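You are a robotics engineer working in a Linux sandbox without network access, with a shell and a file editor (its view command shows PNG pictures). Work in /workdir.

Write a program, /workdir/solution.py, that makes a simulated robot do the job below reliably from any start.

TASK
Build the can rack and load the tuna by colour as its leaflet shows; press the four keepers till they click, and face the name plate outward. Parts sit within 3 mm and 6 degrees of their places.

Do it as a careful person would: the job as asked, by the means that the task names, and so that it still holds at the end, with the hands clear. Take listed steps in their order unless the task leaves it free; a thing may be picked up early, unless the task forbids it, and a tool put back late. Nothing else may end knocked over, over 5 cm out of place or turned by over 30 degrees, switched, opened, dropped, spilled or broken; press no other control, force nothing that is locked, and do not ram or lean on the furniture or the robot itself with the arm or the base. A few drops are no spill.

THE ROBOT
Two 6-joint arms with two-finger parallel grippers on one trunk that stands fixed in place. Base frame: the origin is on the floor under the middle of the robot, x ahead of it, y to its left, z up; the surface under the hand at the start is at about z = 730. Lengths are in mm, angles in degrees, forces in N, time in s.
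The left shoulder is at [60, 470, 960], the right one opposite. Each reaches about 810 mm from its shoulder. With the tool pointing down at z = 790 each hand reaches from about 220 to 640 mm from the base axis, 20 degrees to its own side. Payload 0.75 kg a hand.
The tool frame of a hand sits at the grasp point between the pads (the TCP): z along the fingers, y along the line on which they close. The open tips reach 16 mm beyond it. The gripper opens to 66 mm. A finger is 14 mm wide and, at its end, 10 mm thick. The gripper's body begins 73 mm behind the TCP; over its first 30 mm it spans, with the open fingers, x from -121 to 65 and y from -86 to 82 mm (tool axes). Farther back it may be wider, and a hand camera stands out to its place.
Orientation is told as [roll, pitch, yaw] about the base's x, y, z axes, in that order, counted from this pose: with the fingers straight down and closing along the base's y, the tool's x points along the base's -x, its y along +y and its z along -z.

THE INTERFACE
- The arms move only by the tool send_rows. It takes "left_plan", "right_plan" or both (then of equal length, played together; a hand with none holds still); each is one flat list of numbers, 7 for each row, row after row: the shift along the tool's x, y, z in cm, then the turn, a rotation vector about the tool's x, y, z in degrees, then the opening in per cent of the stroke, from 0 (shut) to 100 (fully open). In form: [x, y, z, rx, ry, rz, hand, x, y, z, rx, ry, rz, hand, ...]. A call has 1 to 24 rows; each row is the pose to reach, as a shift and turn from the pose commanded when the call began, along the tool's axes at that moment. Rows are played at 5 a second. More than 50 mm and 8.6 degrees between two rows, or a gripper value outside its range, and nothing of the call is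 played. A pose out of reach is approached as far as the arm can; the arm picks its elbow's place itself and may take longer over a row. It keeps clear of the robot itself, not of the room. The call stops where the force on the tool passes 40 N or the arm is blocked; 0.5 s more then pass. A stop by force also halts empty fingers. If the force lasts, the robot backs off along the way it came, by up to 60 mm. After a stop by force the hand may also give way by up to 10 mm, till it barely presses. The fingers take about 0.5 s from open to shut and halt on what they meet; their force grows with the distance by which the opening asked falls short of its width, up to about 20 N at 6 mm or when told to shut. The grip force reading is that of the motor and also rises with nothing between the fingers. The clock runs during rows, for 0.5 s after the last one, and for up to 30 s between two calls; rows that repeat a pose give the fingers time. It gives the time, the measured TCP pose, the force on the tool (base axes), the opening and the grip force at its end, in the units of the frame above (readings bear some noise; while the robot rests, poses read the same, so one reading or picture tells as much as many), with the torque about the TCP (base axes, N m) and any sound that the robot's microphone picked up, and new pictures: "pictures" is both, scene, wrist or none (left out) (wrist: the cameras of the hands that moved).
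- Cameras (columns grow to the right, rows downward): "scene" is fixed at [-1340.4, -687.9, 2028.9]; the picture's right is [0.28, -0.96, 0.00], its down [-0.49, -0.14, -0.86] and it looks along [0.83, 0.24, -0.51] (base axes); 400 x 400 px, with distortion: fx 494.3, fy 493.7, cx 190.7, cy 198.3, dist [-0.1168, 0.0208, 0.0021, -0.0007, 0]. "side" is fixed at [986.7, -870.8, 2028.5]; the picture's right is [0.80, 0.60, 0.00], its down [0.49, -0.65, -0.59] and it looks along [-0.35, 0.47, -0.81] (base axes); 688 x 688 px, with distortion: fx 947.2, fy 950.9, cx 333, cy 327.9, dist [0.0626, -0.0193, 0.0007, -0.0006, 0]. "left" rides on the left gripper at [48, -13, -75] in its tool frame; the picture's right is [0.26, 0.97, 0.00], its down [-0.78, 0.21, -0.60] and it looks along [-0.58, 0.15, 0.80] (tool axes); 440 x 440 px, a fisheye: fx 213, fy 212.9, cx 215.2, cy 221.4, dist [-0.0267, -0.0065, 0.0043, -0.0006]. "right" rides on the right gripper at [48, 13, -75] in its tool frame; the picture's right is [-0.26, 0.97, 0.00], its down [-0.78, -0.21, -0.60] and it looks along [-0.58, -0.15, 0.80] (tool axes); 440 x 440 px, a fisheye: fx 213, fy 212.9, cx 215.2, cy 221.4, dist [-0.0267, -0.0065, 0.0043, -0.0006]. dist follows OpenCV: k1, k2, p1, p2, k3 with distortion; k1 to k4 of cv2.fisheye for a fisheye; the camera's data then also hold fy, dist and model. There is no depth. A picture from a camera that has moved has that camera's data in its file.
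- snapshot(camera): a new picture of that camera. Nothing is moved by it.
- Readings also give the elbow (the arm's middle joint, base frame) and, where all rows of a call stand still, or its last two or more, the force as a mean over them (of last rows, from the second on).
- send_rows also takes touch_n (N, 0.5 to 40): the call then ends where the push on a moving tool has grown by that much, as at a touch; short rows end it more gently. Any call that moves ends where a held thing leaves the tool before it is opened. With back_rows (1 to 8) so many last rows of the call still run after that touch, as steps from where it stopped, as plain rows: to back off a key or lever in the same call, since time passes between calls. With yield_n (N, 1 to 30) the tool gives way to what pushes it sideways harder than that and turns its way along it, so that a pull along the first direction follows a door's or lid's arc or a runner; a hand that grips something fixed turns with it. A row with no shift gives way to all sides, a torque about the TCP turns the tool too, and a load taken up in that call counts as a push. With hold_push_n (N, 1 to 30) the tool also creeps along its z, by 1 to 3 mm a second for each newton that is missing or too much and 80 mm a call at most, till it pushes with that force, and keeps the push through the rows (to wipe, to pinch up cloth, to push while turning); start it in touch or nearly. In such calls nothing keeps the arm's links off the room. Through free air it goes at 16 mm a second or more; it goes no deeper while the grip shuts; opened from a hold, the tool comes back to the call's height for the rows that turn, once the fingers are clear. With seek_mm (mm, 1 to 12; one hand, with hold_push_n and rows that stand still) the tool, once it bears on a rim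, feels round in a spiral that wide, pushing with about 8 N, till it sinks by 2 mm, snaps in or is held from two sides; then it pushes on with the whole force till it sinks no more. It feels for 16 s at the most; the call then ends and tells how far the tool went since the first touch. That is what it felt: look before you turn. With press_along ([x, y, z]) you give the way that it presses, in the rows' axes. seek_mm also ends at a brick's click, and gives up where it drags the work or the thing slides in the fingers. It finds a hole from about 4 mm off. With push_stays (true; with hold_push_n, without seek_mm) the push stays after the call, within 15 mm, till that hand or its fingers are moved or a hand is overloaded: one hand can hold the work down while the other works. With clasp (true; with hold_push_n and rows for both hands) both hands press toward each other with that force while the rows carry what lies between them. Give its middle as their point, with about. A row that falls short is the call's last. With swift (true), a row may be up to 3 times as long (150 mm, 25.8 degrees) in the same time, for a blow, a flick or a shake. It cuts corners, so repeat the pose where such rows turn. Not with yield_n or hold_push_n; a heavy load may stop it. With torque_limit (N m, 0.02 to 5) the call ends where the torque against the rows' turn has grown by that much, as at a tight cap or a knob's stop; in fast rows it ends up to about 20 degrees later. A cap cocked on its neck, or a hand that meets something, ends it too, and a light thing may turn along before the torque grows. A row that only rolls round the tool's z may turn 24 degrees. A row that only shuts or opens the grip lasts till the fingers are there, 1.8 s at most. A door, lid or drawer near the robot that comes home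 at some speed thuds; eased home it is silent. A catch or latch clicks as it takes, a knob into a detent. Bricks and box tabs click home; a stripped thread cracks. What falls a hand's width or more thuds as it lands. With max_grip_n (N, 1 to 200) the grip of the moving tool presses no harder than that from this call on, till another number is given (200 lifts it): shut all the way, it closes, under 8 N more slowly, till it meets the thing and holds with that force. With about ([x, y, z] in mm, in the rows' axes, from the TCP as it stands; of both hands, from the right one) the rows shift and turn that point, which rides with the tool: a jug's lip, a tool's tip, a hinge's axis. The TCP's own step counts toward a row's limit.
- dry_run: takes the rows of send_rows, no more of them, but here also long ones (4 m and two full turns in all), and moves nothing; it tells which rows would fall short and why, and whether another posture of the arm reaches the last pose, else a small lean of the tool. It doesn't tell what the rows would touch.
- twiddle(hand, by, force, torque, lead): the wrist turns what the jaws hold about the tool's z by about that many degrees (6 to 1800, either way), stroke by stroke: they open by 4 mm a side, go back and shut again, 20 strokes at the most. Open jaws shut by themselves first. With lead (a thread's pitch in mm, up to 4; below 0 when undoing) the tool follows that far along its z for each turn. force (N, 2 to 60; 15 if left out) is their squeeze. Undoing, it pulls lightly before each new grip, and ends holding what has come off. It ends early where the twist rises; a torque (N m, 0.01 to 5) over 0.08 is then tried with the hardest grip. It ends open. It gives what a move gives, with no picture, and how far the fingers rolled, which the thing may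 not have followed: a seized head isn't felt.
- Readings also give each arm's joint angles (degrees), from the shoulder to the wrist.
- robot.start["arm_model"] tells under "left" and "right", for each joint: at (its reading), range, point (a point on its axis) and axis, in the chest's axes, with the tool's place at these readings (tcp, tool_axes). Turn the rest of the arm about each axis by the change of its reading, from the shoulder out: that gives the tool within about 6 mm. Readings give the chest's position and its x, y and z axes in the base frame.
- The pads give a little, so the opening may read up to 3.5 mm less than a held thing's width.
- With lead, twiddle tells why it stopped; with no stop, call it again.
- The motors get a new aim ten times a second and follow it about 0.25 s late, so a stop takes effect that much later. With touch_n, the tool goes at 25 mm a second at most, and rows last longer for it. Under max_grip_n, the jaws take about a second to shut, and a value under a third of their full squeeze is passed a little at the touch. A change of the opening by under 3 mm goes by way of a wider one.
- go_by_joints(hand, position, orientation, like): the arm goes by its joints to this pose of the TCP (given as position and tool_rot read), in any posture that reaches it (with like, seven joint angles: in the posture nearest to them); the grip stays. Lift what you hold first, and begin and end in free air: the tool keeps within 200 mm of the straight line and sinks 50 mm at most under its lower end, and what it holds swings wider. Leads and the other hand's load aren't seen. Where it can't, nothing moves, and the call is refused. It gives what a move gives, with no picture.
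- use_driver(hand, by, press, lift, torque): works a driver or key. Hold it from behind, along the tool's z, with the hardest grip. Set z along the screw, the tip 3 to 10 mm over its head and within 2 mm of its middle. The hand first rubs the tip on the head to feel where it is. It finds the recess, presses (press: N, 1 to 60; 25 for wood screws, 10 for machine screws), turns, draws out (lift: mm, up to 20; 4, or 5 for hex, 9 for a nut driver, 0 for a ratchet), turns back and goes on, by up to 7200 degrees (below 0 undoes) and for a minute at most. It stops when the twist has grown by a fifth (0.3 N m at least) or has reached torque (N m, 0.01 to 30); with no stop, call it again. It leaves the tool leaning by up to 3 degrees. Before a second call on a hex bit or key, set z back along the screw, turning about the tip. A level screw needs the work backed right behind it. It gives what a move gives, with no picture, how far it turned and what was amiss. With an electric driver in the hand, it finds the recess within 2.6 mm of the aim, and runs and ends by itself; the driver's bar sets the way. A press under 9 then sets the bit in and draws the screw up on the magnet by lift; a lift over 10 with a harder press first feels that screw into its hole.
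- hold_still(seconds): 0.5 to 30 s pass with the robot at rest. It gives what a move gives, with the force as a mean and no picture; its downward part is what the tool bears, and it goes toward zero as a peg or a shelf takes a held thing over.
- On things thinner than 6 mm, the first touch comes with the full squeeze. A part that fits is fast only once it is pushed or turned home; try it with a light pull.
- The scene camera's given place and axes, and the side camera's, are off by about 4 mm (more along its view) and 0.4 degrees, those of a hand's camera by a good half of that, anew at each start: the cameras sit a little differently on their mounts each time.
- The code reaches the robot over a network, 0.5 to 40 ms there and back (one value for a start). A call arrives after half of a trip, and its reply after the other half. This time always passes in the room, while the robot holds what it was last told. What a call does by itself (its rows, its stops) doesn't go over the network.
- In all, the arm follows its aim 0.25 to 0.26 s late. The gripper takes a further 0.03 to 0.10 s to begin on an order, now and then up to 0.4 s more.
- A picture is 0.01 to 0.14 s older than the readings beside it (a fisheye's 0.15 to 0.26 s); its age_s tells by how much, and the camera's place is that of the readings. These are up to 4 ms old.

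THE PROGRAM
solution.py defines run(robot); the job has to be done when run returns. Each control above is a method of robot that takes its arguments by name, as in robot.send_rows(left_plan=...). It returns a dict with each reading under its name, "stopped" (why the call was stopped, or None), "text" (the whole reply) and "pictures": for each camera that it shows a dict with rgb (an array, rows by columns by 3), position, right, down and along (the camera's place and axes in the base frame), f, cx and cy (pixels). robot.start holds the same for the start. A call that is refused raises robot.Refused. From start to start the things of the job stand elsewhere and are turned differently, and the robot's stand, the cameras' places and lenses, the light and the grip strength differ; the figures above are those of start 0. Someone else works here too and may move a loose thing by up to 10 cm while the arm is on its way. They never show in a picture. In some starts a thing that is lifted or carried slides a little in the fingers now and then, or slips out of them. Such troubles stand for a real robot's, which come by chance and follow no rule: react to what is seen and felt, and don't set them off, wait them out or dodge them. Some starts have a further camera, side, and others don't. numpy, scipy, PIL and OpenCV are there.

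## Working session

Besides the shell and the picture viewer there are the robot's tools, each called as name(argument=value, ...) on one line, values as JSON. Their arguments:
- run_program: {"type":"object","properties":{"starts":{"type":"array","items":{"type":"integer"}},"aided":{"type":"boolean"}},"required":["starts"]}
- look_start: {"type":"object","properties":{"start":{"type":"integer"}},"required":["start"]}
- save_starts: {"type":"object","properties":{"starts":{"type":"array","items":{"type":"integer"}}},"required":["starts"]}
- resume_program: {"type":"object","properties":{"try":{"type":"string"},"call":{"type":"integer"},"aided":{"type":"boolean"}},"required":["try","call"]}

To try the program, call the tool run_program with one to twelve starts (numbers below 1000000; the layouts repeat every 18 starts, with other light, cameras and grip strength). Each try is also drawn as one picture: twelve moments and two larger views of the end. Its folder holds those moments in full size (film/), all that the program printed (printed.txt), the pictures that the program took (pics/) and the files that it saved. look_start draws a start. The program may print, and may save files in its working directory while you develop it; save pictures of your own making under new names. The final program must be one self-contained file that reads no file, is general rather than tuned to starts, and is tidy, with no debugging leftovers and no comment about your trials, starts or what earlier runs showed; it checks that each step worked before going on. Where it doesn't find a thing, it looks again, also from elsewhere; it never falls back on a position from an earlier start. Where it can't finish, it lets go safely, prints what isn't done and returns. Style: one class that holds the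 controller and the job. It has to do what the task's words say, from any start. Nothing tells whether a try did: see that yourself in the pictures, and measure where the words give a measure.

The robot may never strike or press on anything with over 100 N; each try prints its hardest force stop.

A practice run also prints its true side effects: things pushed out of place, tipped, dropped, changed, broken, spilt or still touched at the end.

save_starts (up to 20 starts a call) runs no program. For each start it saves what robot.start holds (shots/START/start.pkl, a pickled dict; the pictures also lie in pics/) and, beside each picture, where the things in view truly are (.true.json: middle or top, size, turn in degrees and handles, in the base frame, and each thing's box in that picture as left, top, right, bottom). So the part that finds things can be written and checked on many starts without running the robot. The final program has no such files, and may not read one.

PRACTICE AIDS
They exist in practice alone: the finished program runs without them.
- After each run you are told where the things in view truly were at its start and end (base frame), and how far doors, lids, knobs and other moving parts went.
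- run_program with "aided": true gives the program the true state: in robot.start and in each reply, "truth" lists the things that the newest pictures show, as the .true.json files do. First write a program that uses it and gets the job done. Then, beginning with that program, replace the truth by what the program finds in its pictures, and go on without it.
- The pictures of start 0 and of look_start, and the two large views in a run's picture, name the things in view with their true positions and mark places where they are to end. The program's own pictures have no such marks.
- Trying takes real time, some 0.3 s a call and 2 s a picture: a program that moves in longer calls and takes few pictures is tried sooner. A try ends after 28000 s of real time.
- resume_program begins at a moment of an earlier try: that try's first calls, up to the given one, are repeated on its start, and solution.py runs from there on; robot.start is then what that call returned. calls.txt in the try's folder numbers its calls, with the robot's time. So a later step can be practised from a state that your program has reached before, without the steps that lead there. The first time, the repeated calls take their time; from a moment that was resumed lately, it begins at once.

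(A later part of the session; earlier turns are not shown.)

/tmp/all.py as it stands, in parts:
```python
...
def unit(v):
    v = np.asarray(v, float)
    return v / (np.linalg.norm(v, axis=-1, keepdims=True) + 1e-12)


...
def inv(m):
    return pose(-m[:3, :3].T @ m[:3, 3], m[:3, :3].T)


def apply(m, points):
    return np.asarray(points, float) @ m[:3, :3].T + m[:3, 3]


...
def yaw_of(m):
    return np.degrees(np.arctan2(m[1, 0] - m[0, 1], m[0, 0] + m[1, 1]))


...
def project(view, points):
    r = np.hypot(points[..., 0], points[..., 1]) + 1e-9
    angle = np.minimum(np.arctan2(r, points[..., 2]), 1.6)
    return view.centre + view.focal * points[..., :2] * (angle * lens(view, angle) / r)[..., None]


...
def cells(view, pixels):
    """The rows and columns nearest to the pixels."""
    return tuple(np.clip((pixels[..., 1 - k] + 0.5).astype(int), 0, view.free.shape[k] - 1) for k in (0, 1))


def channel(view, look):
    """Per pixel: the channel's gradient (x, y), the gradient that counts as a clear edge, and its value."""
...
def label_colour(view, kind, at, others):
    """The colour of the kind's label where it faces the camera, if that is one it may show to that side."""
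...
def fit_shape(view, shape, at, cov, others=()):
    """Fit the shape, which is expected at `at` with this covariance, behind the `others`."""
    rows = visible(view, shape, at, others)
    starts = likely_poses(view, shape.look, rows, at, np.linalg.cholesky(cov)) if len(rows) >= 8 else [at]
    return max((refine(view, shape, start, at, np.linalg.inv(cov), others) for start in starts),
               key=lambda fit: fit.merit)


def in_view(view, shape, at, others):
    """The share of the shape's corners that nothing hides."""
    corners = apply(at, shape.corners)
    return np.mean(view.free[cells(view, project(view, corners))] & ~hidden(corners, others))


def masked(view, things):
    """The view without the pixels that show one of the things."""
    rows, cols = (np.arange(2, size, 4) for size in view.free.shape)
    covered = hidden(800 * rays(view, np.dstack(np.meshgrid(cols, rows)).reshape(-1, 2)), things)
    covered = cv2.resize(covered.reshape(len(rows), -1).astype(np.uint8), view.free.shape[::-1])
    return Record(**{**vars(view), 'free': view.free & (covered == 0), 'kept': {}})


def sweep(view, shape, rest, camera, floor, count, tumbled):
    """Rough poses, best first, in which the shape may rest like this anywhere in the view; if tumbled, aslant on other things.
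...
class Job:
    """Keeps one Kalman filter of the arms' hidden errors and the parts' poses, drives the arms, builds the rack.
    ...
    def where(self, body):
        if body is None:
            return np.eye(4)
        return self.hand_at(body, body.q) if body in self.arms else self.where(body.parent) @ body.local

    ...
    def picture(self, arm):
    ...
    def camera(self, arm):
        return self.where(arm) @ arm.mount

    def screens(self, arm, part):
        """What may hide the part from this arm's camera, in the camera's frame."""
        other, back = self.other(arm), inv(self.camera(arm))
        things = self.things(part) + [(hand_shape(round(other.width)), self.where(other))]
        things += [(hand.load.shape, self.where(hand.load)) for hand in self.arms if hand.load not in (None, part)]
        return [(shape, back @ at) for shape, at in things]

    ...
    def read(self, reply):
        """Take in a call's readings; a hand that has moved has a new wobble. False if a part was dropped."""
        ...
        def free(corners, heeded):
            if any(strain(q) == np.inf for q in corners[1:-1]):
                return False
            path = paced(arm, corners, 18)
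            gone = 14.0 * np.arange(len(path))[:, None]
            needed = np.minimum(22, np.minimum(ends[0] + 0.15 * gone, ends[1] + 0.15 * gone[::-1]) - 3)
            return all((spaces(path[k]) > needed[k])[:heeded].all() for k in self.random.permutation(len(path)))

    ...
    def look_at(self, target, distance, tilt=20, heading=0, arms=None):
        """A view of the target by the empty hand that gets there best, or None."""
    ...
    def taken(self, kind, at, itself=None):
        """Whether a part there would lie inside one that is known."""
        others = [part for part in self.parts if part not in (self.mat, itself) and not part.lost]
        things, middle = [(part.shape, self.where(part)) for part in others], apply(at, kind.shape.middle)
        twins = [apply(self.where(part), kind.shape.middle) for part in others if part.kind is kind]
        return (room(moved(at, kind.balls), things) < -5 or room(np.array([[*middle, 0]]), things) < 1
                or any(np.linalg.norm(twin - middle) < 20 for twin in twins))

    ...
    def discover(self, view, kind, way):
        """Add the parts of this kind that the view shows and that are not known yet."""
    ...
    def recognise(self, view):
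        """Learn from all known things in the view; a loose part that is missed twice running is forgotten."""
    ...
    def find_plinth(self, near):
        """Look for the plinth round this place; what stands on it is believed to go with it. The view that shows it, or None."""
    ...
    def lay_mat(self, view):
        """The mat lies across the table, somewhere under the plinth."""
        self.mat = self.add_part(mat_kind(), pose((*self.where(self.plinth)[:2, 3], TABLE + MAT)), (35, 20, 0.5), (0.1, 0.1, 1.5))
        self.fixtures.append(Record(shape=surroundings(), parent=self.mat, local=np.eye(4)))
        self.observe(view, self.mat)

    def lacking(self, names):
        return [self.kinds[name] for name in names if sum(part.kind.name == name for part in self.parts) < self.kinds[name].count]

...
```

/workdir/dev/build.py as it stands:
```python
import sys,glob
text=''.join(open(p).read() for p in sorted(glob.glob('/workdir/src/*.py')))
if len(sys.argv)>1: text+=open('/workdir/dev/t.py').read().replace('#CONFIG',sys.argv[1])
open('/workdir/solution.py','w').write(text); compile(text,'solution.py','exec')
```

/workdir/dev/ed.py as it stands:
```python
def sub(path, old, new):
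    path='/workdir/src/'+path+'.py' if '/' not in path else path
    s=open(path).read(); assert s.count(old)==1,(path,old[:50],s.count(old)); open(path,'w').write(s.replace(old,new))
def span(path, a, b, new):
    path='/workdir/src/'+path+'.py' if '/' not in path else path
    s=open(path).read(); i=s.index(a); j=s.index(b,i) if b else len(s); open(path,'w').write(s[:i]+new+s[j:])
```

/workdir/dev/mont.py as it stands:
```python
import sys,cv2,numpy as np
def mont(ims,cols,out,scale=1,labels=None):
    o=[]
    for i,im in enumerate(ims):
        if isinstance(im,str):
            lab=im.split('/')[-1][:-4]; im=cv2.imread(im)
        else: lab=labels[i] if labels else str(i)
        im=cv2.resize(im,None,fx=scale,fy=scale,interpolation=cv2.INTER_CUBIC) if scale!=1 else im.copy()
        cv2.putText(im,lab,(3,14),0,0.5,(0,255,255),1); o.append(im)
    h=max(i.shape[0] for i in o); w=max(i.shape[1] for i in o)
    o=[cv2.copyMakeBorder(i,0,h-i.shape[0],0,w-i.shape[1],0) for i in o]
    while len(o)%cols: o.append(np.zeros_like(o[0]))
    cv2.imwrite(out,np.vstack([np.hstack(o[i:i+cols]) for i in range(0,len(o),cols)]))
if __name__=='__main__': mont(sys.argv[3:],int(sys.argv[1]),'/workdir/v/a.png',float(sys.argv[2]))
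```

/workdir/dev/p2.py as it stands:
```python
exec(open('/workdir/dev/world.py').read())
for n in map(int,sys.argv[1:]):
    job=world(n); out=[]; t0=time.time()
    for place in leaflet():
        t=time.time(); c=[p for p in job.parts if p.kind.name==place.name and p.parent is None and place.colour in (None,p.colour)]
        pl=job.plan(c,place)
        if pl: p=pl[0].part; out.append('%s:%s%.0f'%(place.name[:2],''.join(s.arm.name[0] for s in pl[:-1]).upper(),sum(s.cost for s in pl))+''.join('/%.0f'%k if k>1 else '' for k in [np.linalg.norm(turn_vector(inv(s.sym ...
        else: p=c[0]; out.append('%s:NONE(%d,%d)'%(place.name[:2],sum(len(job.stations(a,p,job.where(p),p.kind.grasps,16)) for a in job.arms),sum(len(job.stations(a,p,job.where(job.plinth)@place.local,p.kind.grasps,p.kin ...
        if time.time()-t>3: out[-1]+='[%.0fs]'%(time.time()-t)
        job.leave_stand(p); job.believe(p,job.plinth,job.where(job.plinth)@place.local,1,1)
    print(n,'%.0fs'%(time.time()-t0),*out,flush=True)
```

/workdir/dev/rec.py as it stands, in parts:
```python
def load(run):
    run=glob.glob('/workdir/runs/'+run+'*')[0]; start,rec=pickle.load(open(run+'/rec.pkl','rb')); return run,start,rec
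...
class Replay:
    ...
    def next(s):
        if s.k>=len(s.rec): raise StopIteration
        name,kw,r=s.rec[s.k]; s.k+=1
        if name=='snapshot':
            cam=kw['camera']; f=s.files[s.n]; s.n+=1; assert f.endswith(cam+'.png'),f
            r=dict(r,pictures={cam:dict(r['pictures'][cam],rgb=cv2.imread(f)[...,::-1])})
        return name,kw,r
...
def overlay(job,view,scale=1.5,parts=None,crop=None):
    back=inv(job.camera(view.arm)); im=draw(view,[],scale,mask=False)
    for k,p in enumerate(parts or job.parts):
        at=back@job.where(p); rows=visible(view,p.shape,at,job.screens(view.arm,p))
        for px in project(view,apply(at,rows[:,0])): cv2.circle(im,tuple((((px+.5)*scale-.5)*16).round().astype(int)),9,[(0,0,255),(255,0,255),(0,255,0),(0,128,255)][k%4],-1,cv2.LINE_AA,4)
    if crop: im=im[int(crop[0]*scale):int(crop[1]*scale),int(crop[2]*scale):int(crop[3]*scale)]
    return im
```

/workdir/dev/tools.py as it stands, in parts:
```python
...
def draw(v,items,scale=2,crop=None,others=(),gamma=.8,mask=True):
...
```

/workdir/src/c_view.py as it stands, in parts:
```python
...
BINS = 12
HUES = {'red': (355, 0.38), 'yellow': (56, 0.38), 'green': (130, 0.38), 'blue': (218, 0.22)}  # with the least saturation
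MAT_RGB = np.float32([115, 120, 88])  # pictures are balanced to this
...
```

```bash
cd /workdir; export OMP_NUM_THREADS=1; (timeout 560 python dev/p2.py 0 1 3 4 5 6 > /tmp/o1 2>&1 &  timeout 560 python dev/p2.py 2 9 10 11 12 14 16 > /tmp/o2 2>&1; wait); cat /tmp/o1 /tmp/o2
```

```text
0 26s si:LR16 si:L19/10 ro:LR10[6s] ro:LR10[4s] ro:LR10[3s] ro:L10 ke:RL17/8 ke:R5 ke:R9/2 ke:R5 pl:R7 ca:R6 ca:R8 ca:R7 ca:R7 ca:R5 ca:R7 ca:R6 ca:R6
1 32s si:LR12 si:L5 ro:L7[5s] ro:L7[4s] ro:L8[3s] ro:L7 ke:L5 ke:R5 ke:RL10 ke:RLR13 pl:R7 ca:R6 ca:RL11 ca:R7 ca:R7 ca:R5 ca:R8 ca:R6 ca:R6
3 36s si:L4 si:LR11 ro:L7[5s] ro:L8[4s] ro:NONE(10,0)[7s] ro:L13 ke:R5 ke:RL10 ke:R5 ke:RL12 pl:RL24/10 ca:R5 ca:R7 ca:R7 ca:R9 ca:RL18/4 ca:R7 ca:L9 ca:RL11
4 26s si:LR16 si:L11/8 ro:LR10[5s] ro:L9[4s] ro:L10[3s] ro:L9 ke:RL11 ke:R8/4 ke:RL11 ke:R5 pl:R7 ca:R6 ca:RL11 ca:R7 ca:R7 ca:R5 ca:R8 ca:R6 ca:R6
5 29s si:LR12 si:L5 ro:L9[6s] ro:L9[4s] ro:L9[3s] ro:L9 ke:RL10 ke:R5 ke:RL11 ke:RLR12 pl:R7 ca:R6 ca:R8 ca:R7 ca:R7 ca:R5 ca:R7 ca:R6 ca:R6
6 28s si:LR12 si:L5 ro:L8[5s] ro:L7[4s] ro:L8[3s] ro:L7 ke:L5 ke:R5 ke:RL11 ke:R5 pl:L7 ca:R7 ca:RL11 ca:R7 ca:R7 ca:R5 ca:R10 ca:R6 ca:R6
2 30s si:LR14 si:L5 ro:R9[6s] ro:L10[5s] ro:L10[4s] ro:L9 ke:R9/4 ke:R5 ke:R6 ke:RLR12 pl:R7 ca:R5 ca:R8 ca:R6 ca:R7 ca:R5 ca:R7 ca:R6 ca:R6
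9 33s si:LR14 si:L5 ro:R9[6s] ro:L9[5s] ro:L10[4s] ro:L9 ke:R9/2 ke:R5 ke:R6 ke:R5 pl:R7 ca:R5 ca:R8 ca:R6 ca:R7 ca:R5 ca:R7 ca:R6 ca:R6
10 31s si:LR12 si:L5 ro:L7[5s] ro:L7[4s] ro:L8 ro:L7 ke:L5 ke:R5 ke:RL10 ke:RL12/2 pl:L7 ca:L9 ca:R9 ca:R7 ca:R7 ca:R6 ca:R10 ca:R7 ca:R6
11 31s si:LR12 si:L4 ro:L7[5s] ro:L7[4s] ro:L8[3s] ro:L7 ke:L6 ke:R5 ke:RL11 ke:RLR12 pl:L7 ca:R6 ca:RL10 ca:R7 ca:R7 ca:R5 ca:R10 ca:R6 ca:R6
12 27s si:LR16 si:L10/6 ro:LR10[5s] ro:L9[4s] ro:L10[3s] ro:L9 ke:RL11 ke:R5 ke:RL11 ke:R10/6 pl:R7 ca:R6 ca:RL11 ca:R7 ca:R7 ca:R5 ca:R8 ca:R6 ca:R6
14 30s si:LR12 si:L4 ro:L7[5s] ro:L7[4s] ro:L8 ro:L7 ke:L5 ke:R5 ke:RL10 ke:RLR12 pl:L7 ca:L9 ca:R9 ca:R8 ca:R7 ca:R7 ca:R10 ca:R7 ca:R6
16 24s si:LR16/2 si:L10/6 ro:LR11[5s] ro:L9[4s] ro:L9 ro:L9 ke:RL11 ke:R6 ke:RL14/4 ke:RLR26/16 pl:R7 ca:R6 ca:RL11 ca:R7 ca:R7 ca:R5 ca:R9 ca:R7 ca:R6
```

```bash
cd /workdir; cat > dev/s7.py <<'E'
# survey on the stored views of runs/010
exec(open('/workdir/dev/tools.py').read()); exec(open('/workdir/dev/rec.py').read())
def what(job,p):
    r=inv(job.where(job.plinth))@job.where(p); return '%s%s(%.0f %.0f %.0f)%.2f'%(p.kind.name[:2],(p.colour or '')[:1].upper(),*r[:3,3],p.share)
for n in sys.argv[1:]:
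    L=pickle.load(open(f'/workdir/runs/010_start{n}/log.pkl','rb')); views=iter(L[1]); t=time.time()
    class R:
        start=L[0]
        def snapshot(s,camera): return {'pictures':{camera:s.pic},'text':''}
    job=Job(R())
    def nxt(s,*a,**k):
        name,q,w,pic=next(views); arm=s.arms[name=='right']; arm.q,arm.width=q,w; s.robot.pic=pic; return s.picture(arm)
    Job.look_at=nxt
    view=job.find_plinth((0,0)); job.lay_mat(view); ims=[overlay(job,view,1)]; out=[]
    for i in range(7):
        view=job.look_at(); n0=list(job.parts); job.recognise(view); got=['-'+what(job,p) for p in n0 if p not in job.parts]
        for kind in job.lacking(['rod','side','plate','can'])+[job.kinds['keeper']]: got+=[what(job,p) for p in job.discover(view,kind,'standing')]
        ims.append(overlay(job,view,1)); out+=['|%d'%(i+1)]+got
    print(n,'%.0fs'%(time.time()-t),*out,'LACK',[k.name for k in job.lacking(['rod','side','plate','can','keeper'])],flush=True)
    mont([im[20:340,20:420] for im in ims],4,'/workdir/v/s%s.png'%n)
E
export OMP_NUM_THREADS=1; (timeout 560 python dev/s7.py 0 1 > /tmp/o1 2>&1 &  timeout 560 python dev/s7.py 9 10 > /tmp/o2 2>&1; wait); cat /tmp/o1 /tmp/o2
```

```text
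0 51s |1 caR(-162 -313 17)0.99 caB(-162 -251 17)0.91 caR(-51 -251 18)0.89 caY(-53 -189 18)0.84 caG(-164 -375 17)0.92 caB(-52 -313 17)0.89 ke(-79 -461 -20)0.73 ke(23 -236 -9)0.69 |2 caY(-52 -374 17)1.00 ke(140 -331 -19)0.70 |3 ke(-164 -409 -20)0.73 |4 |5 ro(-58 282 -3)0.80 ke(-205 -97 -8)0.81 |6 ro(-178 281 -2)0.79 ro(-98 282 -2)0.78 ro(-138 281 -3)0.78 si(28 282 -15)0.85 |7 si(81 282 -16)0.86 LACK ['plate', 'can']
1 58s |1 caR(-162 -313 17)0.96 caB(-161 -251 17)0.93 caB(-53 -313 17)0.90 caR(-52 -251 17)0.91 caY(-52 -374 17)0.90 caY(-52 -189 17)0.89 ke(-85 -444 -20)0.72 ke(105 -428 -22)0.67 |2 ke(44 -340 -8)0.70 |3 ke(-184 -459 -20)0.57 |4 caG(-166 -373 17)0.83 |5 ro(-97 280 -2)0.71 ro(-137 279 -2)0.64 ro(-57 280 -2)0.72 si(29 281 -15)0.76 plW(-161 -0 -15)0.90 |6 ro(-177 281 -2)0.78 |7 si(81 282 -15)0.86 LACK ['can']
9 46s |1 caR(-162 -313 17)0.96 caR(-52 -251 17)0.94 caY(-52 -375 17)0.94 caY(-52 -189 17)0.93 caB(-162 -251 17)0.89 caB(-53 -313 17)0.92 caG(-162 -375 17)0.90 ke(28 -372 -8)0.75 ke(-39 -444 -22)0.71 ke(-140 -115 -8)0.72 |2 ke(168 -296 -21)0.73 |3 |4 -ke(-40 -441 -18)0.58 ke(-162 -412 -20)0.55 |5 ro(-58 282 -3)0.80 plW(-161 -1 -16)0.92 |6 ro(-178 281 -2)0.79 ro(-98 281 -2)0.78 ro(-138 281 -2)0.73 |7 si(80 282 -15)0.89 si(28 282 -15)0.84 LACK ['can']
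10 47s |1 caB(-161 -252 17)0.97 caR(-161 -314 17)0.96 caB(-51 -313 17)0.91 caR(-51 -251 17)0.93 caY(-51 -375 17)0.89 caY(-52 -189 17)0.87 caG(-165 -190 17)0.91 caG(-163 -376 17)0.90 ke(15 -349 -10)0.71 |2 ke(163 -287 -20)0.70 ke(40 -216 -8)0.61 |3 ke(150 -366 -19)0.66 |4 |5 ro(-58 281 -2)0.77 plW(-162 -0 -16)0.91 |6 ro(-178 282 -2)0.81 ro(-138 281 -2)0.78 ro(-99 282 -2)0.73 |7 si(28 282 -15)0.87 si(80 282 -15)0.84 LACK []
```

View /workdir/v/s1.png

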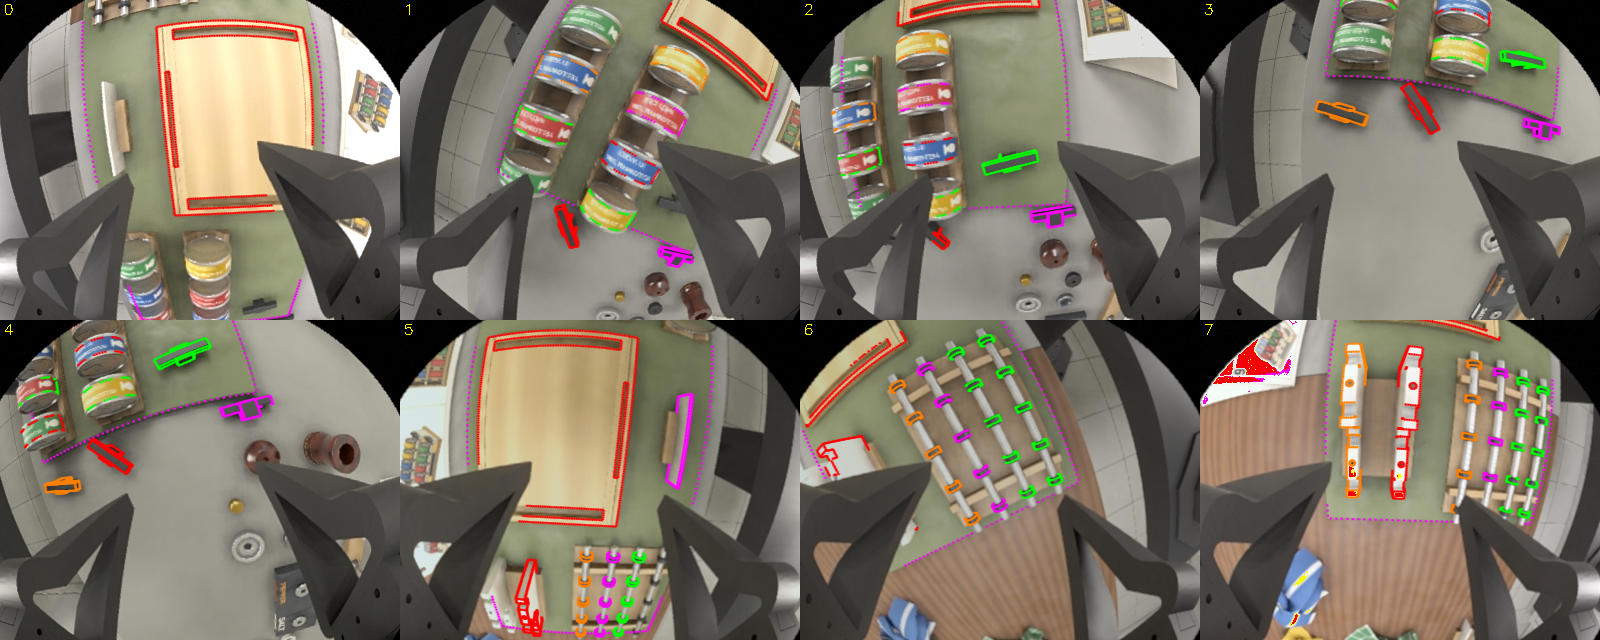

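```bash
cd /workdir; cat > dev/cand.py <<'E'
def explain(job,view,kn,way='standing',top=6,rests=None,doubt=None):
    kind=job.kinds[kn]; camera=job.camera(view.arm); screens=job.screens(view.arm,None); tumbled=way=='tumbled'; doubt=doubt or ((10,7) if tumbled else kind.doubt)
    root=np.kron(np.eye(2),camera[:3,:3].T)*np.r_[4,4,doubt[0],doubt[1],doubt[1],150/kind.shape.radius]
    if kind.shape.look=='dark': view=masked(view,[(job.mat.kind.rim,inv(camera)@job.where(job.mat))])
    unknown=masked(view,[(p.shape,inv(camera)@job.where(p)) for p in job.parts if p.kind.grasps and not p.lost]); out=[]
    floor=functools.partial(job.floor,anywhere=way!='standing')
    for r,rest in enumerate(kind.rests):
        if (way=='standing' and r) or (tumbled and kind.stand and not r): continue
        for rough,twin in itertools.product(sweep(unknown,kind.shape,rest,camera,floor,2*kind.count+8,tumbled),kind.twins):
            rough=rough@twin; at=inv(camera)@rough; stand=[(kind.stand,at)] if kind.stand and r==0 else []
            f=fit_shape(view,kind.shape,at,root@root.T,screens+stand)
            if f.seen: out.append((f.merit,f,r,rough,job.taken(kind,rough),in_view(view,kind.shape,at,screens),label_colour(view,kind,f.at,screens+stand) if kind.colours else ''))
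    out.sort(key=lambda o:-o[0]); P=inv(job.where(job.plinth))
    for m,f,r,rough,tk,iv,col in out[:top]: print('  rest',r,(P@camera@f.at)[:3,3].round(),'yaw %.0f merit %.2f seen %.0f paint %.2f weakest %.2f'%(yaw_of(rough),m,f.seen,f.paint,f.weakest),'taken' if tk else '','' if f.whole else 'part','view %.2f'%iv,col)
    return out
E
cat > /tmp/g.py <<'E'
exec(open('/workdir/dev/tools.py').read()); exec(open('/workdir/dev/cand.py').read())
for n in sys.argv[1:]:
    L=pickle.load(open(f'/workdir/runs/010_start{n}/log.pkl','rb')); views=iter(L[1]); t=time.time()
    class R:
        start=L[0]
        def snapshot(s,camera): return {'pictures':{camera:s.pic},'text':''}
    job=Job(R())
    def nxt(s,*a,**k):
        name,q,w,pic=next(views); arm=s.arms[name=='right']; arm.q,arm.width=q,w; s.robot.pic=pic; return s.picture(arm)
    Job.look_at=nxt
    view=job.find_plinth((0,0)); job.lay_mat(view)
    view=job.look_at(); job.recognise(view); job.discover(view,job.kinds['can'],'standing'); print(n); out=explain(job,view,'can',top=4)
    view.rgb=view.rgb.clip(0,255)
    c=channel(view,'colour')[...,3]
    cv2.imwrite('/workdir/v/a%s.png'%n,np.hstack([draw(view,[(job.kinds['can'].shape,o[1].at) for o in out[:2]],2.5,(20,260,80,300),mask=False),cv2.resize(np.dstack([c*2]*3).clip(0,255).astype(np.uint8),None,fx=2.5,fy=2.5)[50:650,200:750]]))
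E
OMP_NUM_THREADS=1 python /tmp/g.py 1 0 9
```

```text
1
  rest 0 [-162. -189.   17.] yaw -178 merit 0.86 seen 89 paint 0.82 weakest 0.65   view 1.00 None
  rest 0 [-162. -189.   17.] yaw 179 merit 0.86 seen 89 paint 0.85 weakest 0.65   view 1.00 None
  rest 0 [-162. -375.   17.] yaw 178 merit 0.77 seen 48 paint 0.81 weakest 0.51   view 0.81 None
  rest 0 [-162. -375.   17.] yaw -2 merit 0.76 seen 53 paint 0.91 weakest 0.56   view 0.75 None
0
  rest 0 [ -52. -374.   17.] yaw 180 merit 0.99 seen 49 paint 1.00 weakest 0.99  part view 0.56 yellow
  rest 0 [ -52. -374.   18.] yaw -179 merit 0.99 seen 47 paint 1.00 weakest 0.98  part view 0.56 yellow
  rest 0 [-164. -189.   18.] yaw 3 merit 0.90 seen 90 paint 0.67 weakest 0.64   view 1.00 None
  rest 0 [-164. -189.   17.] yaw -177 merit 0.89 seen 90 paint 0.64 weakest 0.62   view 1.00 None
9
  rest 0 [-163. -189.   17.] yaw -176 merit 0.83 seen 88 paint 0.77 weakest 0.58   view 1.00 None
  rest 0 [-162. -189.   17.] yaw -2 merit 0.82 seen 89 paint 0.78 weakest 0.50   view 1.00 None
  rest 0 [-168. -190.   17.] yaw -167 merit 0.71 seen 89 paint 0.63 weakest 0.38   view 1.00 None
  rest 0 [  35. -358.   17.] yaw 139 merit 0.51 seen 40 paint 0.45 weakest 0.16  part view 0.50 None
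```

View /workdir/v/a1.png

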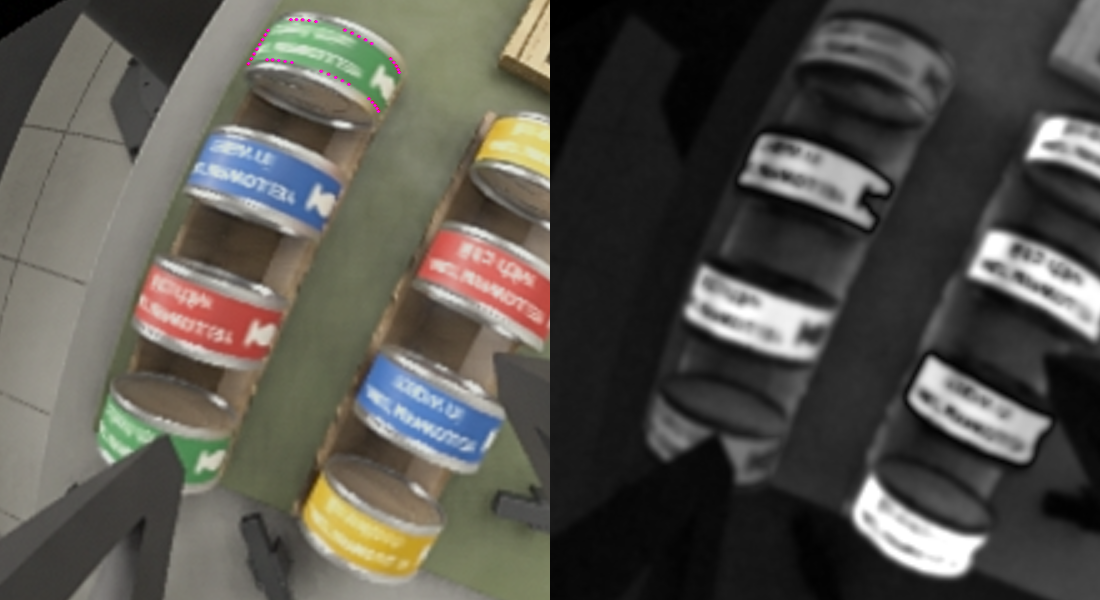

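```bash
cd /workdir; cat >> /tmp/g.py <<'E'
    for p in [o[1].at for o in out[:3]]+[inv(job.camera(view.arm))@job.where(p) for p in job.parts if p.kind.name=='can']:
        kind=job.kinds['can']; points, normals = apply(p, kind.label[:, 0]), kind.label[:, 1] @ p[:3, :3].T
        rows, cols = cells(view, project(view, points)); shown = ((normals * unit(points)).sum(axis=1) < -0.2) & view.free[rows, cols]
        hue, tint, level = cv2.cvtColor(view.rgb[None, rows[shown], cols[shown]], cv2.COLOR_RGB2HSV)[0].T
        print('   ',label_colour(view,kind,p,[]),np.percentile((hue+30)%360-30,(20,50,80)).round(),np.percentile(tint,(20,50,80)))
E
OMP_NUM_THREADS=1 python /tmp/g.py 1 0 9 | grep -v rest
```

```text
1
    None [112. 120. 123.] [0.2  0.3  0.44]
    None [113. 120. 123.] [0.2  0.3  0.44]
    None [106. 120. 123.] [0.21 0.3  0.44]
    red [3. 5. 7.] [0.36 0.55 0.71]
    blue [215. 218. 219.] [0.22 0.45 0.61]
    blue [216. 218. 218.] [0.38 0.57 0.65]
    red [3. 4. 7.] [0.38 0.59 0.69]
    yellow [44. 45. 48.] [0.54 0.68 0.76]
    yellow [44. 48. 55.] [0.39 0.56 0.72]
0
    yellow [54. 58. 63.] [0.46 0.61 0.7 ]
    yellow [54. 58. 63.] [0.47 0.61 0.7 ]
    None [107. 116. 135.] [0.19 0.29 0.42]
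    red [ 3.  4. 11.] [0.25 0.55 0.71]
    blue [201. 216. 219.] [0.12 0.44 0.57]
    red [0. 4. 8.] [0.24 0.49 0.67]
    yellow [50. 61. 65.] [0.31 0.49 0.68]
    green [114. 121. 129.] [0.25 0.35 0.45]
    blue [216. 218. 219.] [0.46 0.62 0.66]
9
    None [108. 117. 121.] [0.19 0.31 0.44]
    None [109. 117. 121.] [0.2  0.31 0.43]
    None [ 92. 117. 121.] [0.22 0.29 0.41]
    red [3. 4. 8.] [0.42 0.63 0.72]
    red [3. 5. 7.] [0.44 0.63 0.71]
    yellow [42. 43. 44.] [0.65 0.73 0.78]
    yellow [43. 45. 57.] [0.47 0.64 0.74]
    blue [208. 218. 220.] [0.19 0.48 0.6 ]
    blue [217. 218. 219.] [0.36 0.59 0.66]
    green [111. 117. 122.] [0.26 0.34 0.41]
```

```bash
cd /workdir; python - <<'E'
import sys; sys.path.insert(0,'/workdir/dev')
from ed import *
sub('c_view',"'yellow': (56, 0.38), 'green': (130, 0.38)","'yellow': (54, 0.38), 'green': (122, 0.2)")
E
export OMP_NUM_THREADS=1; (timeout 560 python dev/s7.py 0 > /tmp/o1 2>&1 &  timeout 560 python dev/s7.py 9 > /tmp/o2 2>&1; wait); grep -o "LACK.*" /tmp/o1 /tmp/o2; python dev/build.py "CAP=700"
```

```text
/tmp/o1:LACK ['plate']
/tmp/o2:LACK ['plate']
```

run_program(starts=[108,109,110,112,114,116,120,124], aided=true)

```text
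start 108: the program ran to its end; ended at 1280 s after 682 calls; force stops 0; side effects: none; picture: runs/014_start108/film.png
truly, at the start (base frame, mm): bamboo plinth middle [586.0, -105.0, 752.0], turned -90.0 degrees; stepped side middle [614.0, 177.0, 789.0], turned 180.0 degrees; stepped side middle [666.0, 177.0, 789.0], turned 180.0 degrees; collared rod middle [408.0, 177.0, 759.0], turned -90.0 degrees; collared rod middle [448.0, 177.0, 759.0], turned -90.0 degrees; collared rod middle [488.0, 177.0, 759.0], turned -90.0 degrees; collared rod middle [528.0, 177.0, 759.0], turned -90.0 degrees; small tuna can middle [424.0, -418.0, 778.0], turned 180.0 degrees; small tuna can middle [534.0, -356.0, 778.0], turned 180.0 degrees; small tuna can middle [424.0, -294.0, 778.0], turned 180.0 degrees; small tuna can middle [424.0, -480.0, 778.0], turned 180.0 degrees; small tuna can middle [534.0, -418.0, 778.0], turned 180.0 degrees; small tuna can middle [424.0, -356.0, 778.0], turned 180.0 degrees; small tuna can middle [534.0, -294.0, 778.0], turned 180.0 degrees; small tuna can middle [534.0, -480.0, 778.0], turned 180.0 degrees; name plate middle [425.0, -105.0, 764.0], turned -90.0 degrees
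truly, at the end (base frame, mm): bamboo plinth middle [587.0, -105.0, 752.0], turned -90.0 degrees; stepped side middle [591.0, -217.0, 794.0], turned -90.0 degrees; stepped side middle [591.0, 7.0, 793.0], turned -90.0 degrees; collared rod middle [654.0, -105.0, 830.0], turned 90.0 degrees; collared rod middle [576.0, -105.0, 785.0], turned -90.0 degrees; collared rod middle [606.0, -105.0, 830.0], turned 90.0 degrees; collared rod middle [528.0, -105.0, 785.0], turned -90.0 degrees; small tuna can middle [424.0, -418.0, 778.0], turned 180.0 degrees; small tuna can middle [534.0, -356.0, 778.0], turned 180.0 degrees; small tuna can middle [424.0, -294.0, 778.0], turned 180.0 degrees; small tuna can middle [424.0, -480.0, 778.0], turned 180.0 degrees; small tuna can middle [534.0, -418.0, 778.0], turned 180.0 degrees; small tuna can middle [424.0, -356.0, 778.0], turned 180.0 degrees; small tuna can middle [534.0, -294.0, 778.0], turned 180.0 degrees; small tuna can middle [534.0, -480.0, 778.0], turned 180.0 degrees; name plate middle [425.0, -104.0, 764.0], turned -90.0 degrees
Not done: keeper at [43.0, 112.0], keeper at [43.0, -112.0], keeper at [-35.0, 112.0], keeper at [-35.0, -112.0], plate at [-84.0, 0.0], blue can at [43.0, 25.0], blue can at [43.0, 75.0], yellow can at [43.0, -25.0], yellow can at [43.0, -75.0], red can at [-35.0, 25.0], red can at [-35.0, 75.0], green can at [-35.0, -25.0], green can at [-35.0, -75.0]
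done 6 682 cpu 313 wall 2441

start 109: the program ran to its end; ended at 1409 s after 398 calls; force stops 0; side effects: none; picture: runs/014_start109/film.png
truly, at the start (base frame, mm): bamboo plinth middle [486.0, -5.0, 752.0], turned -90.0 degrees; stepped side middle [514.0, 277.0, 789.0], turned -180.0 degrees; stepped side middle [566.0, 277.0, 789.0], turned -180.0 degrees; collared rod middle [308.0, 277.0, 759.0], turned -90.0 degrees; collared rod middle [348.0, 277.0, 759.0], turned -90.0 degrees; collared rod middle [388.0, 277.0, 759.0], turned -90.0 degrees; collared rod middle [428.0, 277.0, 759.0], turned -90.0 degrees; small tuna can middle [324.0, -318.0, 778.0], turned -180.0 degrees; small tuna can middle [434.0, -256.0, 778.0], turned -180.0 degrees; small tuna can middle [324.0, -194.0, 778.0], turned -180.0 degrees; small tuna can middle [324.0, -380.0, 778.0], turned -180.0 degrees; small tuna can middle [434.0, -318.0, 778.0], turned -180.0 degrees; small tuna can middle [324.0, -256.0, 778.0], turned -180.0 degrees; small tuna can middle [434.0, -194.0, 778.0], turned -180.0 degrees; small tuna can middle [434.0, -380.0, 778.0], turned -180.0 degrees; name plate middle [325.0, -5.0, 764.0], turned -90.0 degrees
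truly, at the end (base frame, mm): bamboo plinth middle [486.0, -5.0, 752.0], turned -90.0 degrees; stepped side middle [491.0, -117.0, 793.0], turned -90.0 degrees; stepped side middle [556.0, 275.0, 798.0], turned 180.0 degrees; collared rod middle [308.0, 277.0, 759.0], turned -90.0 degrees; collared rod middle [348.0, 277.0, 759.0], turned -90.0 degrees; collared rod middle [388.0, 277.0, 759.0], turned -90.0 degrees; collared rod middle [428.0, 277.0, 759.0], turned -90.0 degrees; small tuna can middle [324.0, -318.0, 778.0], turned -180.0 degrees; small tuna can middle [434.0, -256.0, 778.0], turned -180.0 degrees; small tuna can middle [324.0, -194.0, 778.0], turned -180.0 degrees; small tuna can middle [324.0, -380.0, 778.0], turned -180.0 degrees; small tuna can middle [434.0, -318.0, 778.0], turned -180.0 degrees; small tuna can middle [324.0, -256.0, 778.0], turned -180.0 degrees; small tuna can middle [434.0, -194.0, 778.0], turned -180.0 degrees; small tuna can middle [434.0, -380.0, 778.0], turned -180.0 degrees; name plate middle [325.0, -5.0, 764.0], turned -90.0 degrees
Not done: side at [4.0, 112.0], rod at [67.0, 0.0], rod at [19.0, 0.0], rod at [-11.0, 0.0], rod at [-59.0, 0.0], keeper at [43.0, 112.0], keeper at [43.0, -112.0], keeper at [-35.0, 112.0], keeper at [-35.0, -112.0], plate at [-84.0, 0.0], blue can at [43.0, 25.0], blue can at [43.0, 75.0], yellow can at [43.0, -25.0], yellow can at [43.0, -75.0], red can at [-35.0, 25.0], red can at [-35.0, 75.0], green can at [-35.0, -25.0], green can at [-35.0, -75.0]
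done 1 398 cpu 764 wall 2496

start 110: the program ran to its end; ended at 895 s after 440 calls; force stops 0; side effects: none; picture: runs/014_start110/film.png
truly, at the start (base frame, mm): bamboo plinth middle [536.0, -105.0, 752.0], turned -90.0 degrees; stepped side middle [564.0, 177.0, 789.0], turned 180.0 degrees; stepped side middle [616.0, 177.0, 789.0], turned 180.0 degrees; collared rod middle [358.0, 177.0, 759.0], turned -90.0 degrees; collared rod middle [398.0, 177.0, 759.0], turned -90.0 degrees; collared rod middle [438.0, 177.0, 759.0], turned -90.0 degrees; collared rod middle [478.0, 177.0, 759.0], turned -90.0 degrees; small tuna can middle [374.0, -418.0, 778.0], turned 180.0 degrees; small tuna can middle [484.0, -356.0, 778.0], turned 180.0 degrees; small tuna can middle [374.0, -294.0, 778.0], turned 180.0 degrees; small tuna can middle [374.0, -480.0, 778.0], turned 180.0 degrees; small tuna can middle [484.0, -418.0, 778.0], turned 180.0 degrees; small tuna can middle [374.0, -356.0, 778.0], turned 180.0 degrees; small tuna can middle [484.0, -294.0, 778.0], turned 180.0 degrees; small tuna can middle [484.0, -480.0, 778.0], turned 180.0 degrees; name plate middle [375.0, -105.0, 764.0], turned -90.0 degrees
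truly, at the end (base frame, mm): bamboo plinth middle [536.0, -105.0, 752.0], turned -90.0 degrees; stepped side middle [540.0, -217.0, 793.0], turned -90.0 degrees; stepped side middle [540.0, 7.0, 793.0], turned -90.0 degrees; collared rod middle [604.0, -104.0, 830.0], turned -90.0 degrees; collared rod middle [526.0, -104.0, 785.0], turned -90.0 degrees; collared rod middle [555.0, -104.0, 830.0], turned -90.0 degrees; collared rod middle [477.0, -105.0, 785.0], turned -90.0 degrees; small tuna can middle [501.0, -30.0, 813.0], turned 0.0 degrees; small tuna can middle [501.0, -79.0, 813.0], turned 0.0 degrees; small tuna can middle [501.0, -179.0, 813.0], turned 180.0 degrees; small tuna can middle [501.0, -130.0, 813.0], turned -180.0 degrees; small tuna can middle [579.0, -29.0, 858.0], turned 0.0 degrees; small tuna can middle [579.0, -80.0, 858.0], turned 0.0 degrees; small tuna can middle [579.0, -179.0, 858.0], turned 0.0 degrees; small tuna can middle [579.0, -129.0, 858.0], turned 0.0 degrees; name plate middle [452.0, -105.0, 768.0], turned -90.0 degrees
The rack is built and loaded.
done 19 440 cpu 256 wall 1517

start 112: the program ran to its end; ended at 1810 s after 639 calls; force stops 0; side effects: none; picture: runs/014_start112/film.png
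truly, at the start (base frame, mm): bamboo plinth middle [586.0, -55.0, 752.0], turned -90.0 degrees; stepped side middle [614.0, 227.0, 789.0], turned 180.0 degrees; stepped side middle [666.0, 227.0, 789.0], turned 180.0 degrees; collared rod middle [408.0, 227.0, 759.0], turned -90.0 degrees; collared rod middle [448.0, 227.0, 759.0], turned -90.0 degrees; collared rod middle [488.0, 227.0, 759.0], turned -90.0 degrees; collared rod middle [528.0, 227.0, 759.0], turned -90.0 degrees; small tuna can middle [424.0, -368.0, 778.0], turned 180.0 degrees; small tuna can middle [534.0, -306.0, 778.0], turned 180.0 degrees; small tuna can middle [424.0, -244.0, 778.0], turned 180.0 degrees; small tuna can middle [424.0, -430.0, 778.0], turned 180.0 degrees; small tuna can middle [534.0, -368.0, 778.0], turned 180.0 degrees; small tuna can middle [424.0, -306.0, 778.0], turned 180.0 degrees; small tuna can middle [534.0, -244.0, 778.0], turned 180.0 degrees; small tuna can middle [534.0, -430.0, 778.0], turned 180.0 degrees; name plate middle [425.0, -55.0, 764.0], turned -90.0 degrees
truly, at the end (base frame, mm): bamboo plinth middle [586.0, -55.0, 752.0], turned -90.0 degrees; stepped side middle [591.0, -167.0, 793.0], turned -90.0 degrees; stepped side middle [591.0, 57.0, 793.0], turned -90.0 degrees; collared rod middle [654.0, -55.0, 830.0], turned -90.0 degrees; collared rod middle [528.0, -55.0, 785.0], turned -90.0 degrees; collared rod middle [576.0, -55.0, 785.0], turned 90.0 degrees; collared rod middle [606.0, -55.0, 830.0], turned -90.0 degrees; small tuna can middle [424.0, -368.0, 778.0], turned 180.0 degrees; small tuna can middle [532.0, -306.0, 778.0], turned -177.0 degrees; small tuna can middle [424.0, -244.0, 778.0], turned 180.0 degrees; small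 tuna can middle [424.0, -430.0, 778.0], turned 180.0 degrees; small tuna can middle [534.0, -368.0, 778.0], turned -180.0 degrees; small tuna can middle [424.0, -306.0, 778.0], turned 180.0 degrees; small tuna can middle [534.0, -244.0, 778.0], turned -180.0 degrees; small tuna can middle [534.0, -430.0, 778.0], turned -180.0 degrees; name plate middle [425.0, -55.0, 764.0], turned -90.0 degrees
Not done: keeper at [-35.0, -112.0], plate at [-84.0, 0.0], blue can at [43.0, 25.0], blue can at [43.0, 75.0], yellow can at [43.0, -25.0], yellow can at [43.0, -75.0], red can at [-35.0, 25.0], red can at [-35.0, 75.0], green can at [-35.0, -25.0], green can at [-35.0, -75.0]
done 9 639 cpu 848 wall 3267

start 114: the program ran to its end; ended at 1096 s after 556 calls; force stops 0; side effects: none; picture: runs/014_start114/film.png
truly, at the start (base frame, mm): bamboo plinth middle [526.0, -2.0, 752.0], turned -91.0 degrees; stepped side middle [559.0, 279.0, 789.0], turned 179.0 degrees; stepped side middle [611.0, 278.0, 789.0], turned 179.0 degrees; collared rod middle [353.0, 283.0, 759.0], turned -91.0 degrees; collared rod middle [393.0, 282.0, 759.0], turned -91.0 degrees; collared rod middle [433.0, 281.0, 759.0], turned -91.0 degrees; collared rod middle [473.0, 281.0, 759.0], turned -91.0 degrees; small tuna can middle [358.0, -312.0, 778.0], turned 179.0 degrees; small tuna can middle [469.0, -252.0, 778.0], turned 179.0 degrees; small tuna can middle [360.0, -188.0, 778.0], turned 179.0 degrees; small tuna can middle [357.0, -374.0, 778.0], turned 179.0 degrees; small tuna can middle [468.0, -314.0, 778.0], turned 179.0 degrees; small tuna can middle [359.0, -250.0, 778.0], turned 179.0 degrees; small tuna can middle [470.0, -190.0, 778.0], turned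 179.0 degrees; small tuna can middle [467.0, -376.0, 778.0], turned 179.0 degrees; name plate middle [365.0, 1.0, 764.0], turned -91.0 degrees
truly, at the end (base frame, mm): bamboo plinth middle [526.0, -2.0, 752.0], turned -91.0 degrees; stepped side middle [528.0, -114.0, 793.0], turned -91.0 degrees; stepped side middle [532.0, 110.0, 793.0], turned -91.0 degrees; collared rod middle [594.0, -4.0, 830.0], turned 89.0 degrees; collared rod middle [545.0, -3.0, 830.0], turned -91.0 degrees; collared rod middle [467.0, -1.0, 785.0], turned 89.0 degrees; collared rod middle [516.0, -2.0, 785.0], turned -91.0 degrees; small tuna can middle [492.0, 73.0, 813.0], turned -1.0 degrees; small tuna can middle [492.0, 23.0, 813.0], turned -1.0 degrees; small tuna can middle [490.0, -75.0, 813.0], turned 179.0 degrees; small tuna can middle [491.0, -26.0, 813.0], turned -1.0 degrees; small tuna can middle [571.0, 73.0, 858.0], turned 179.0 degrees; small tuna can middle [570.0, 23.0, 858.0], turned -1.0 degrees; small tuna can middle [568.0, -76.0, 858.0], turned -1.0 degrees; small tuna can middle [569.0, -27.0, 858.0], turned -1.0 degrees; name plate middle [442.0, -1.0, 768.0], turned -91.0 degrees
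The rack is built and loaded.
done 19 556 cpu 280 wall 1919

start 116: the program ran to its end; ended at 1067 s after 526 calls; force stops 0; side effects: none; picture: runs/014_start116/film.png
truly, at the start (base frame, mm): bamboo plinth middle [536.0, -105.0, 752.0], turned -90.0 degrees; stepped side middle [564.0, 177.0, 789.0], turned -180.0 degrees; stepped side middle [616.0, 177.0, 789.0], turned -180.0 degrees; collared rod middle [358.0, 177.0, 759.0], turned -90.0 degrees; collared rod middle [398.0, 177.0, 759.0], turned -90.0 degrees; collared rod middle [438.0, 177.0, 759.0], turned -90.0 degrees; collared rod middle [478.0, 177.0, 759.0], turned -90.0 degrees; small tuna can middle [374.0, -418.0, 778.0], turned -180.0 degrees; small tuna can middle [484.0, -356.0, 778.0], turned -180.0 degrees; small tuna can middle [374.0, -294.0, 778.0], turned -180.0 degrees; small tuna can middle [374.0, -480.0, 778.0], turned -180.0 degrees; small tuna can middle [484.0, -418.0, 778.0], turned -180.0 degrees; small tuna can middle [374.0, -356.0, 778.0], turned -180.0 degrees; small tuna can middle [484.0, -294.0, 778.0], turned -180.0 degrees; small tuna can middle [484.0, -480.0, 778.0], turned -180.0 degrees; name plate middle [375.0, -105.0, 764.0], turned -90.0 degrees
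truly, at the end (base frame, mm): bamboo plinth middle [536.0, -105.0, 752.0], turned -90.0 degrees; stepped side middle [540.0, -217.0, 793.0], turned -90.0 degrees; stepped side middle [541.0, 7.0, 793.0], turned -90.0 degrees; collared rod middle [604.0, -106.0, 830.0], turned -90.0 degrees; collared rod middle [555.0, -105.0, 830.0], turned -90.0 degrees; collared rod middle [526.0, -105.0, 785.0], turned -90.0 degrees; collared rod middle [477.0, -105.0, 785.0], turned -90.0 degrees; small tuna can middle [501.0, -30.0, 813.0], turned 0.0 degrees; small tuna can middle [502.0, -79.0, 813.0], turned 0.0 degrees; small tuna can middle [501.0, -128.0, 813.0], turned 180.0 degrees; small tuna can middle [502.0, -179.0, 813.0], turned 0.0 degrees; small tuna can middle [580.0, -29.0, 858.0], turned 0.0 degrees; small tuna can middle [580.0, -79.0, 858.0], turned 0.0 degrees; small tuna can middle [579.0, -179.0, 858.0], turned 0.0 degrees; small tuna can middle [580.0, -128.0, 858.0], turned 0.0 degrees; name plate middle [451.0, -105.0, 768.0], turned -90.0 degrees
The rack is built and loaded.
done 19 526 cpu 310 wall 1838

start 120: the program ran to its end; ended at 1718 s after 626 calls; force stops 0; side effects: none; picture: runs/014_start120/film.png
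truly, at the start (base frame, mm): bamboo plinth middle [578.0, -58.0, 752.0], turned -90.0 degrees; stepped side middle [607.0, 224.0, 789.0], turned 180.0 degrees; stepped side middle [659.0, 224.0, 789.0], turned 180.0 degrees; collared rod middle [401.0, 224.0, 759.0], turned -90.0 degrees; collared rod middle [441.0, 224.0, 759.0], turned -90.0 degrees; collared rod middle [481.0, 224.0, 759.0], turned -90.0 degrees; collared rod middle [521.0, 224.0, 759.0], turned -90.0 degrees; small tuna can middle [415.0, -371.0, 778.0], turned 180.0 degrees; small tuna can middle [525.0, -309.0, 778.0], turned 180.0 degrees; small tuna can middle [415.0, -247.0, 778.0], turned 180.0 degrees; small tuna can middle [415.0, -433.0, 778.0], turned 180.0 degrees; small tuna can middle [525.0, -371.0, 778.0], turned 180.0 degrees; small tuna can middle [415.0, -309.0, 778.0], turned 180.0 degrees; small tuna can middle [525.0, -247.0, 778.0], turned 180.0 degrees; small tuna can middle [525.0, -433.0, 778.0], turned 180.0 degrees; name plate middle [417.0, -58.0, 764.0], turned -90.0 degrees
truly, at the end (base frame, mm): bamboo plinth middle [579.0, -58.0, 752.0], turned -90.0 degrees; stepped side middle [582.0, -173.0, 794.0], turned -90.0 degrees; stepped side middle [583.0, 54.0, 793.0], turned -90.0 degrees; collared rod middle [646.0, -59.0, 830.0], turned -90.0 degrees; collared rod middle [598.0, -59.0, 830.0], turned -90.0 degrees; collared rod middle [568.0, -58.0, 785.0], turned 90.0 degrees; collared rod middle [520.0, -58.0, 785.0], turned -90.0 degrees; small tuna can middle [415.0, -371.0, 778.0], turned 180.0 degrees; small tuna can middle [525.0, -309.0, 778.0], turned 180.0 degrees; small tuna can middle [415.0, -247.0, 778.0], turned 180.0 degrees; small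 tuna can middle [415.0, -433.0, 778.0], turned 180.0 degrees; small tuna can middle [525.0, -371.0, 778.0], turned 180.0 degrees; small tuna can middle [415.0, -309.0, 778.0], turned 180.0 degrees; small tuna can middle [525.0, -247.0, 778.0], turned 180.0 degrees; small tuna can middle [525.0, -433.0, 778.0], turned 180.0 degrees; name plate middle [417.0, -58.0, 764.0], turned -90.0 degrees
Not done: keeper at [43.0, 112.0], keeper at [-35.0, -112.0], plate at [-84.0, 0.0], blue can at [43.0, 25.0], blue can at [43.0, 75.0], yellow can at [43.0, -25.0], yellow can at [43.0, -75.0], red can at [-35.0, 25.0], red can at [-35.0, 75.0], green can at [-35.0, -25.0], green can at [-35.0, -75.0]
done 9 626 cpu 747 wall 3020

start 124: the program ran to its end; ended at 1302 s after 367 calls; force stops 0; side effects: none; picture: runs/014_start124/film.png
truly, at the start (base frame, mm): bamboo plinth middle [579.0, -45.0, 752.0], turned -91.0 degrees; stepped side middle [613.0, 236.0, 789.0], turned 179.0 degrees; stepped side middle [665.0, 235.0, 789.0], turned 179.0 degrees; collared rod middle [407.0, 241.0, 759.0], turned -91.0 degrees; collared rod middle [447.0, 240.0, 759.0], turned -91.0 degrees; collared rod middle [487.0, 239.0, 759.0], turned -91.0 degrees; collared rod middle [527.0, 238.0, 759.0], turned -91.0 degrees; small tuna can middle [410.0, -355.0, 778.0], turned 179.0 degrees; small tuna can middle [521.0, -295.0, 778.0], turned 179.0 degrees; small tuna can middle [413.0, -231.0, 778.0], turned 179.0 degrees; small tuna can middle [409.0, -417.0, 778.0], turned 179.0 degrees; small tuna can middle [520.0, -357.0, 778.0], turned 179.0 degrees; small tuna can middle [411.0, -293.0, 778.0], turned 179.0 degrees; small tuna can middle [523.0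, -233.0, 778.0], turned 179.0 degrees; small tuna can middle [519.0, -419.0, 778.0], turned 179.0 degrees; name plate middle [418.0, -42.0, 764.0], turned -91.0 degrees
truly, at the end (base frame, mm): bamboo plinth middle [579.0, -45.0, 752.0], turned -91.0 degrees; stepped side middle [580.0, -158.0, 793.0], turned -91.0 degrees; stepped side middle [570.0, 182.0, 760.0], turned -158.0 degrees; collared rod middle [407.0, 241.0, 759.0], turned -91.0 degrees; collared rod middle [447.0, 240.0, 759.0], turned -91.0 degrees; collared rod middle [487.0, 239.0, 759.0], turned -91.0 degrees; collared rod middle [527.0, 238.0, 759.0], turned -91.0 degrees; small tuna can middle [410.0, -355.0, 778.0], turned 179.0 degrees; small tuna can middle [521.0, -295.0, 778.0], turned 179.0 degrees; small tuna can middle [413.0, -231.0, 778.0], turned 179.0 degrees; small tuna can middle [409.0, -417.0, 778.0], turned 179.0 degrees; small tuna can middle [520.0, -357.0, 778.0], turned 179.0 degrees; small tuna can middle [411.0, -293.0, 778.0], turned 179.0 degrees; small tuna can middle [523.0, -233.0, 778.0], turned 179.0 degrees; small tuna can middle [519.0, -419.0, 778.0], turned 179.0 degrees; name plate middle [418.0, -42.0, 764.0], turned -91.0 degrees
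Not done: side at [4.0, 112.0], rod at [67.0, 0.0], rod at [19.0, 0.0], rod at [-11.0, 0.0], rod at [-59.0, 0.0], keeper at [43.0, 112.0], keeper at [43.0, -112.0], keeper at [-35.0, 112.0], keeper at [-35.0, -112.0], plate at [-84.0, 0.0], blue can at [43.0, 25.0], blue can at [43.0, 75.0], yellow can at [43.0, -25.0], yellow can at [43.0, -75.0], red can at [-35.0, 25.0], red can at [-35.0, 75.0], green can at [-35.0, -25.0], green can at [-35.0, -75.0]
done 1 367 cpu 719 wall 2303
```

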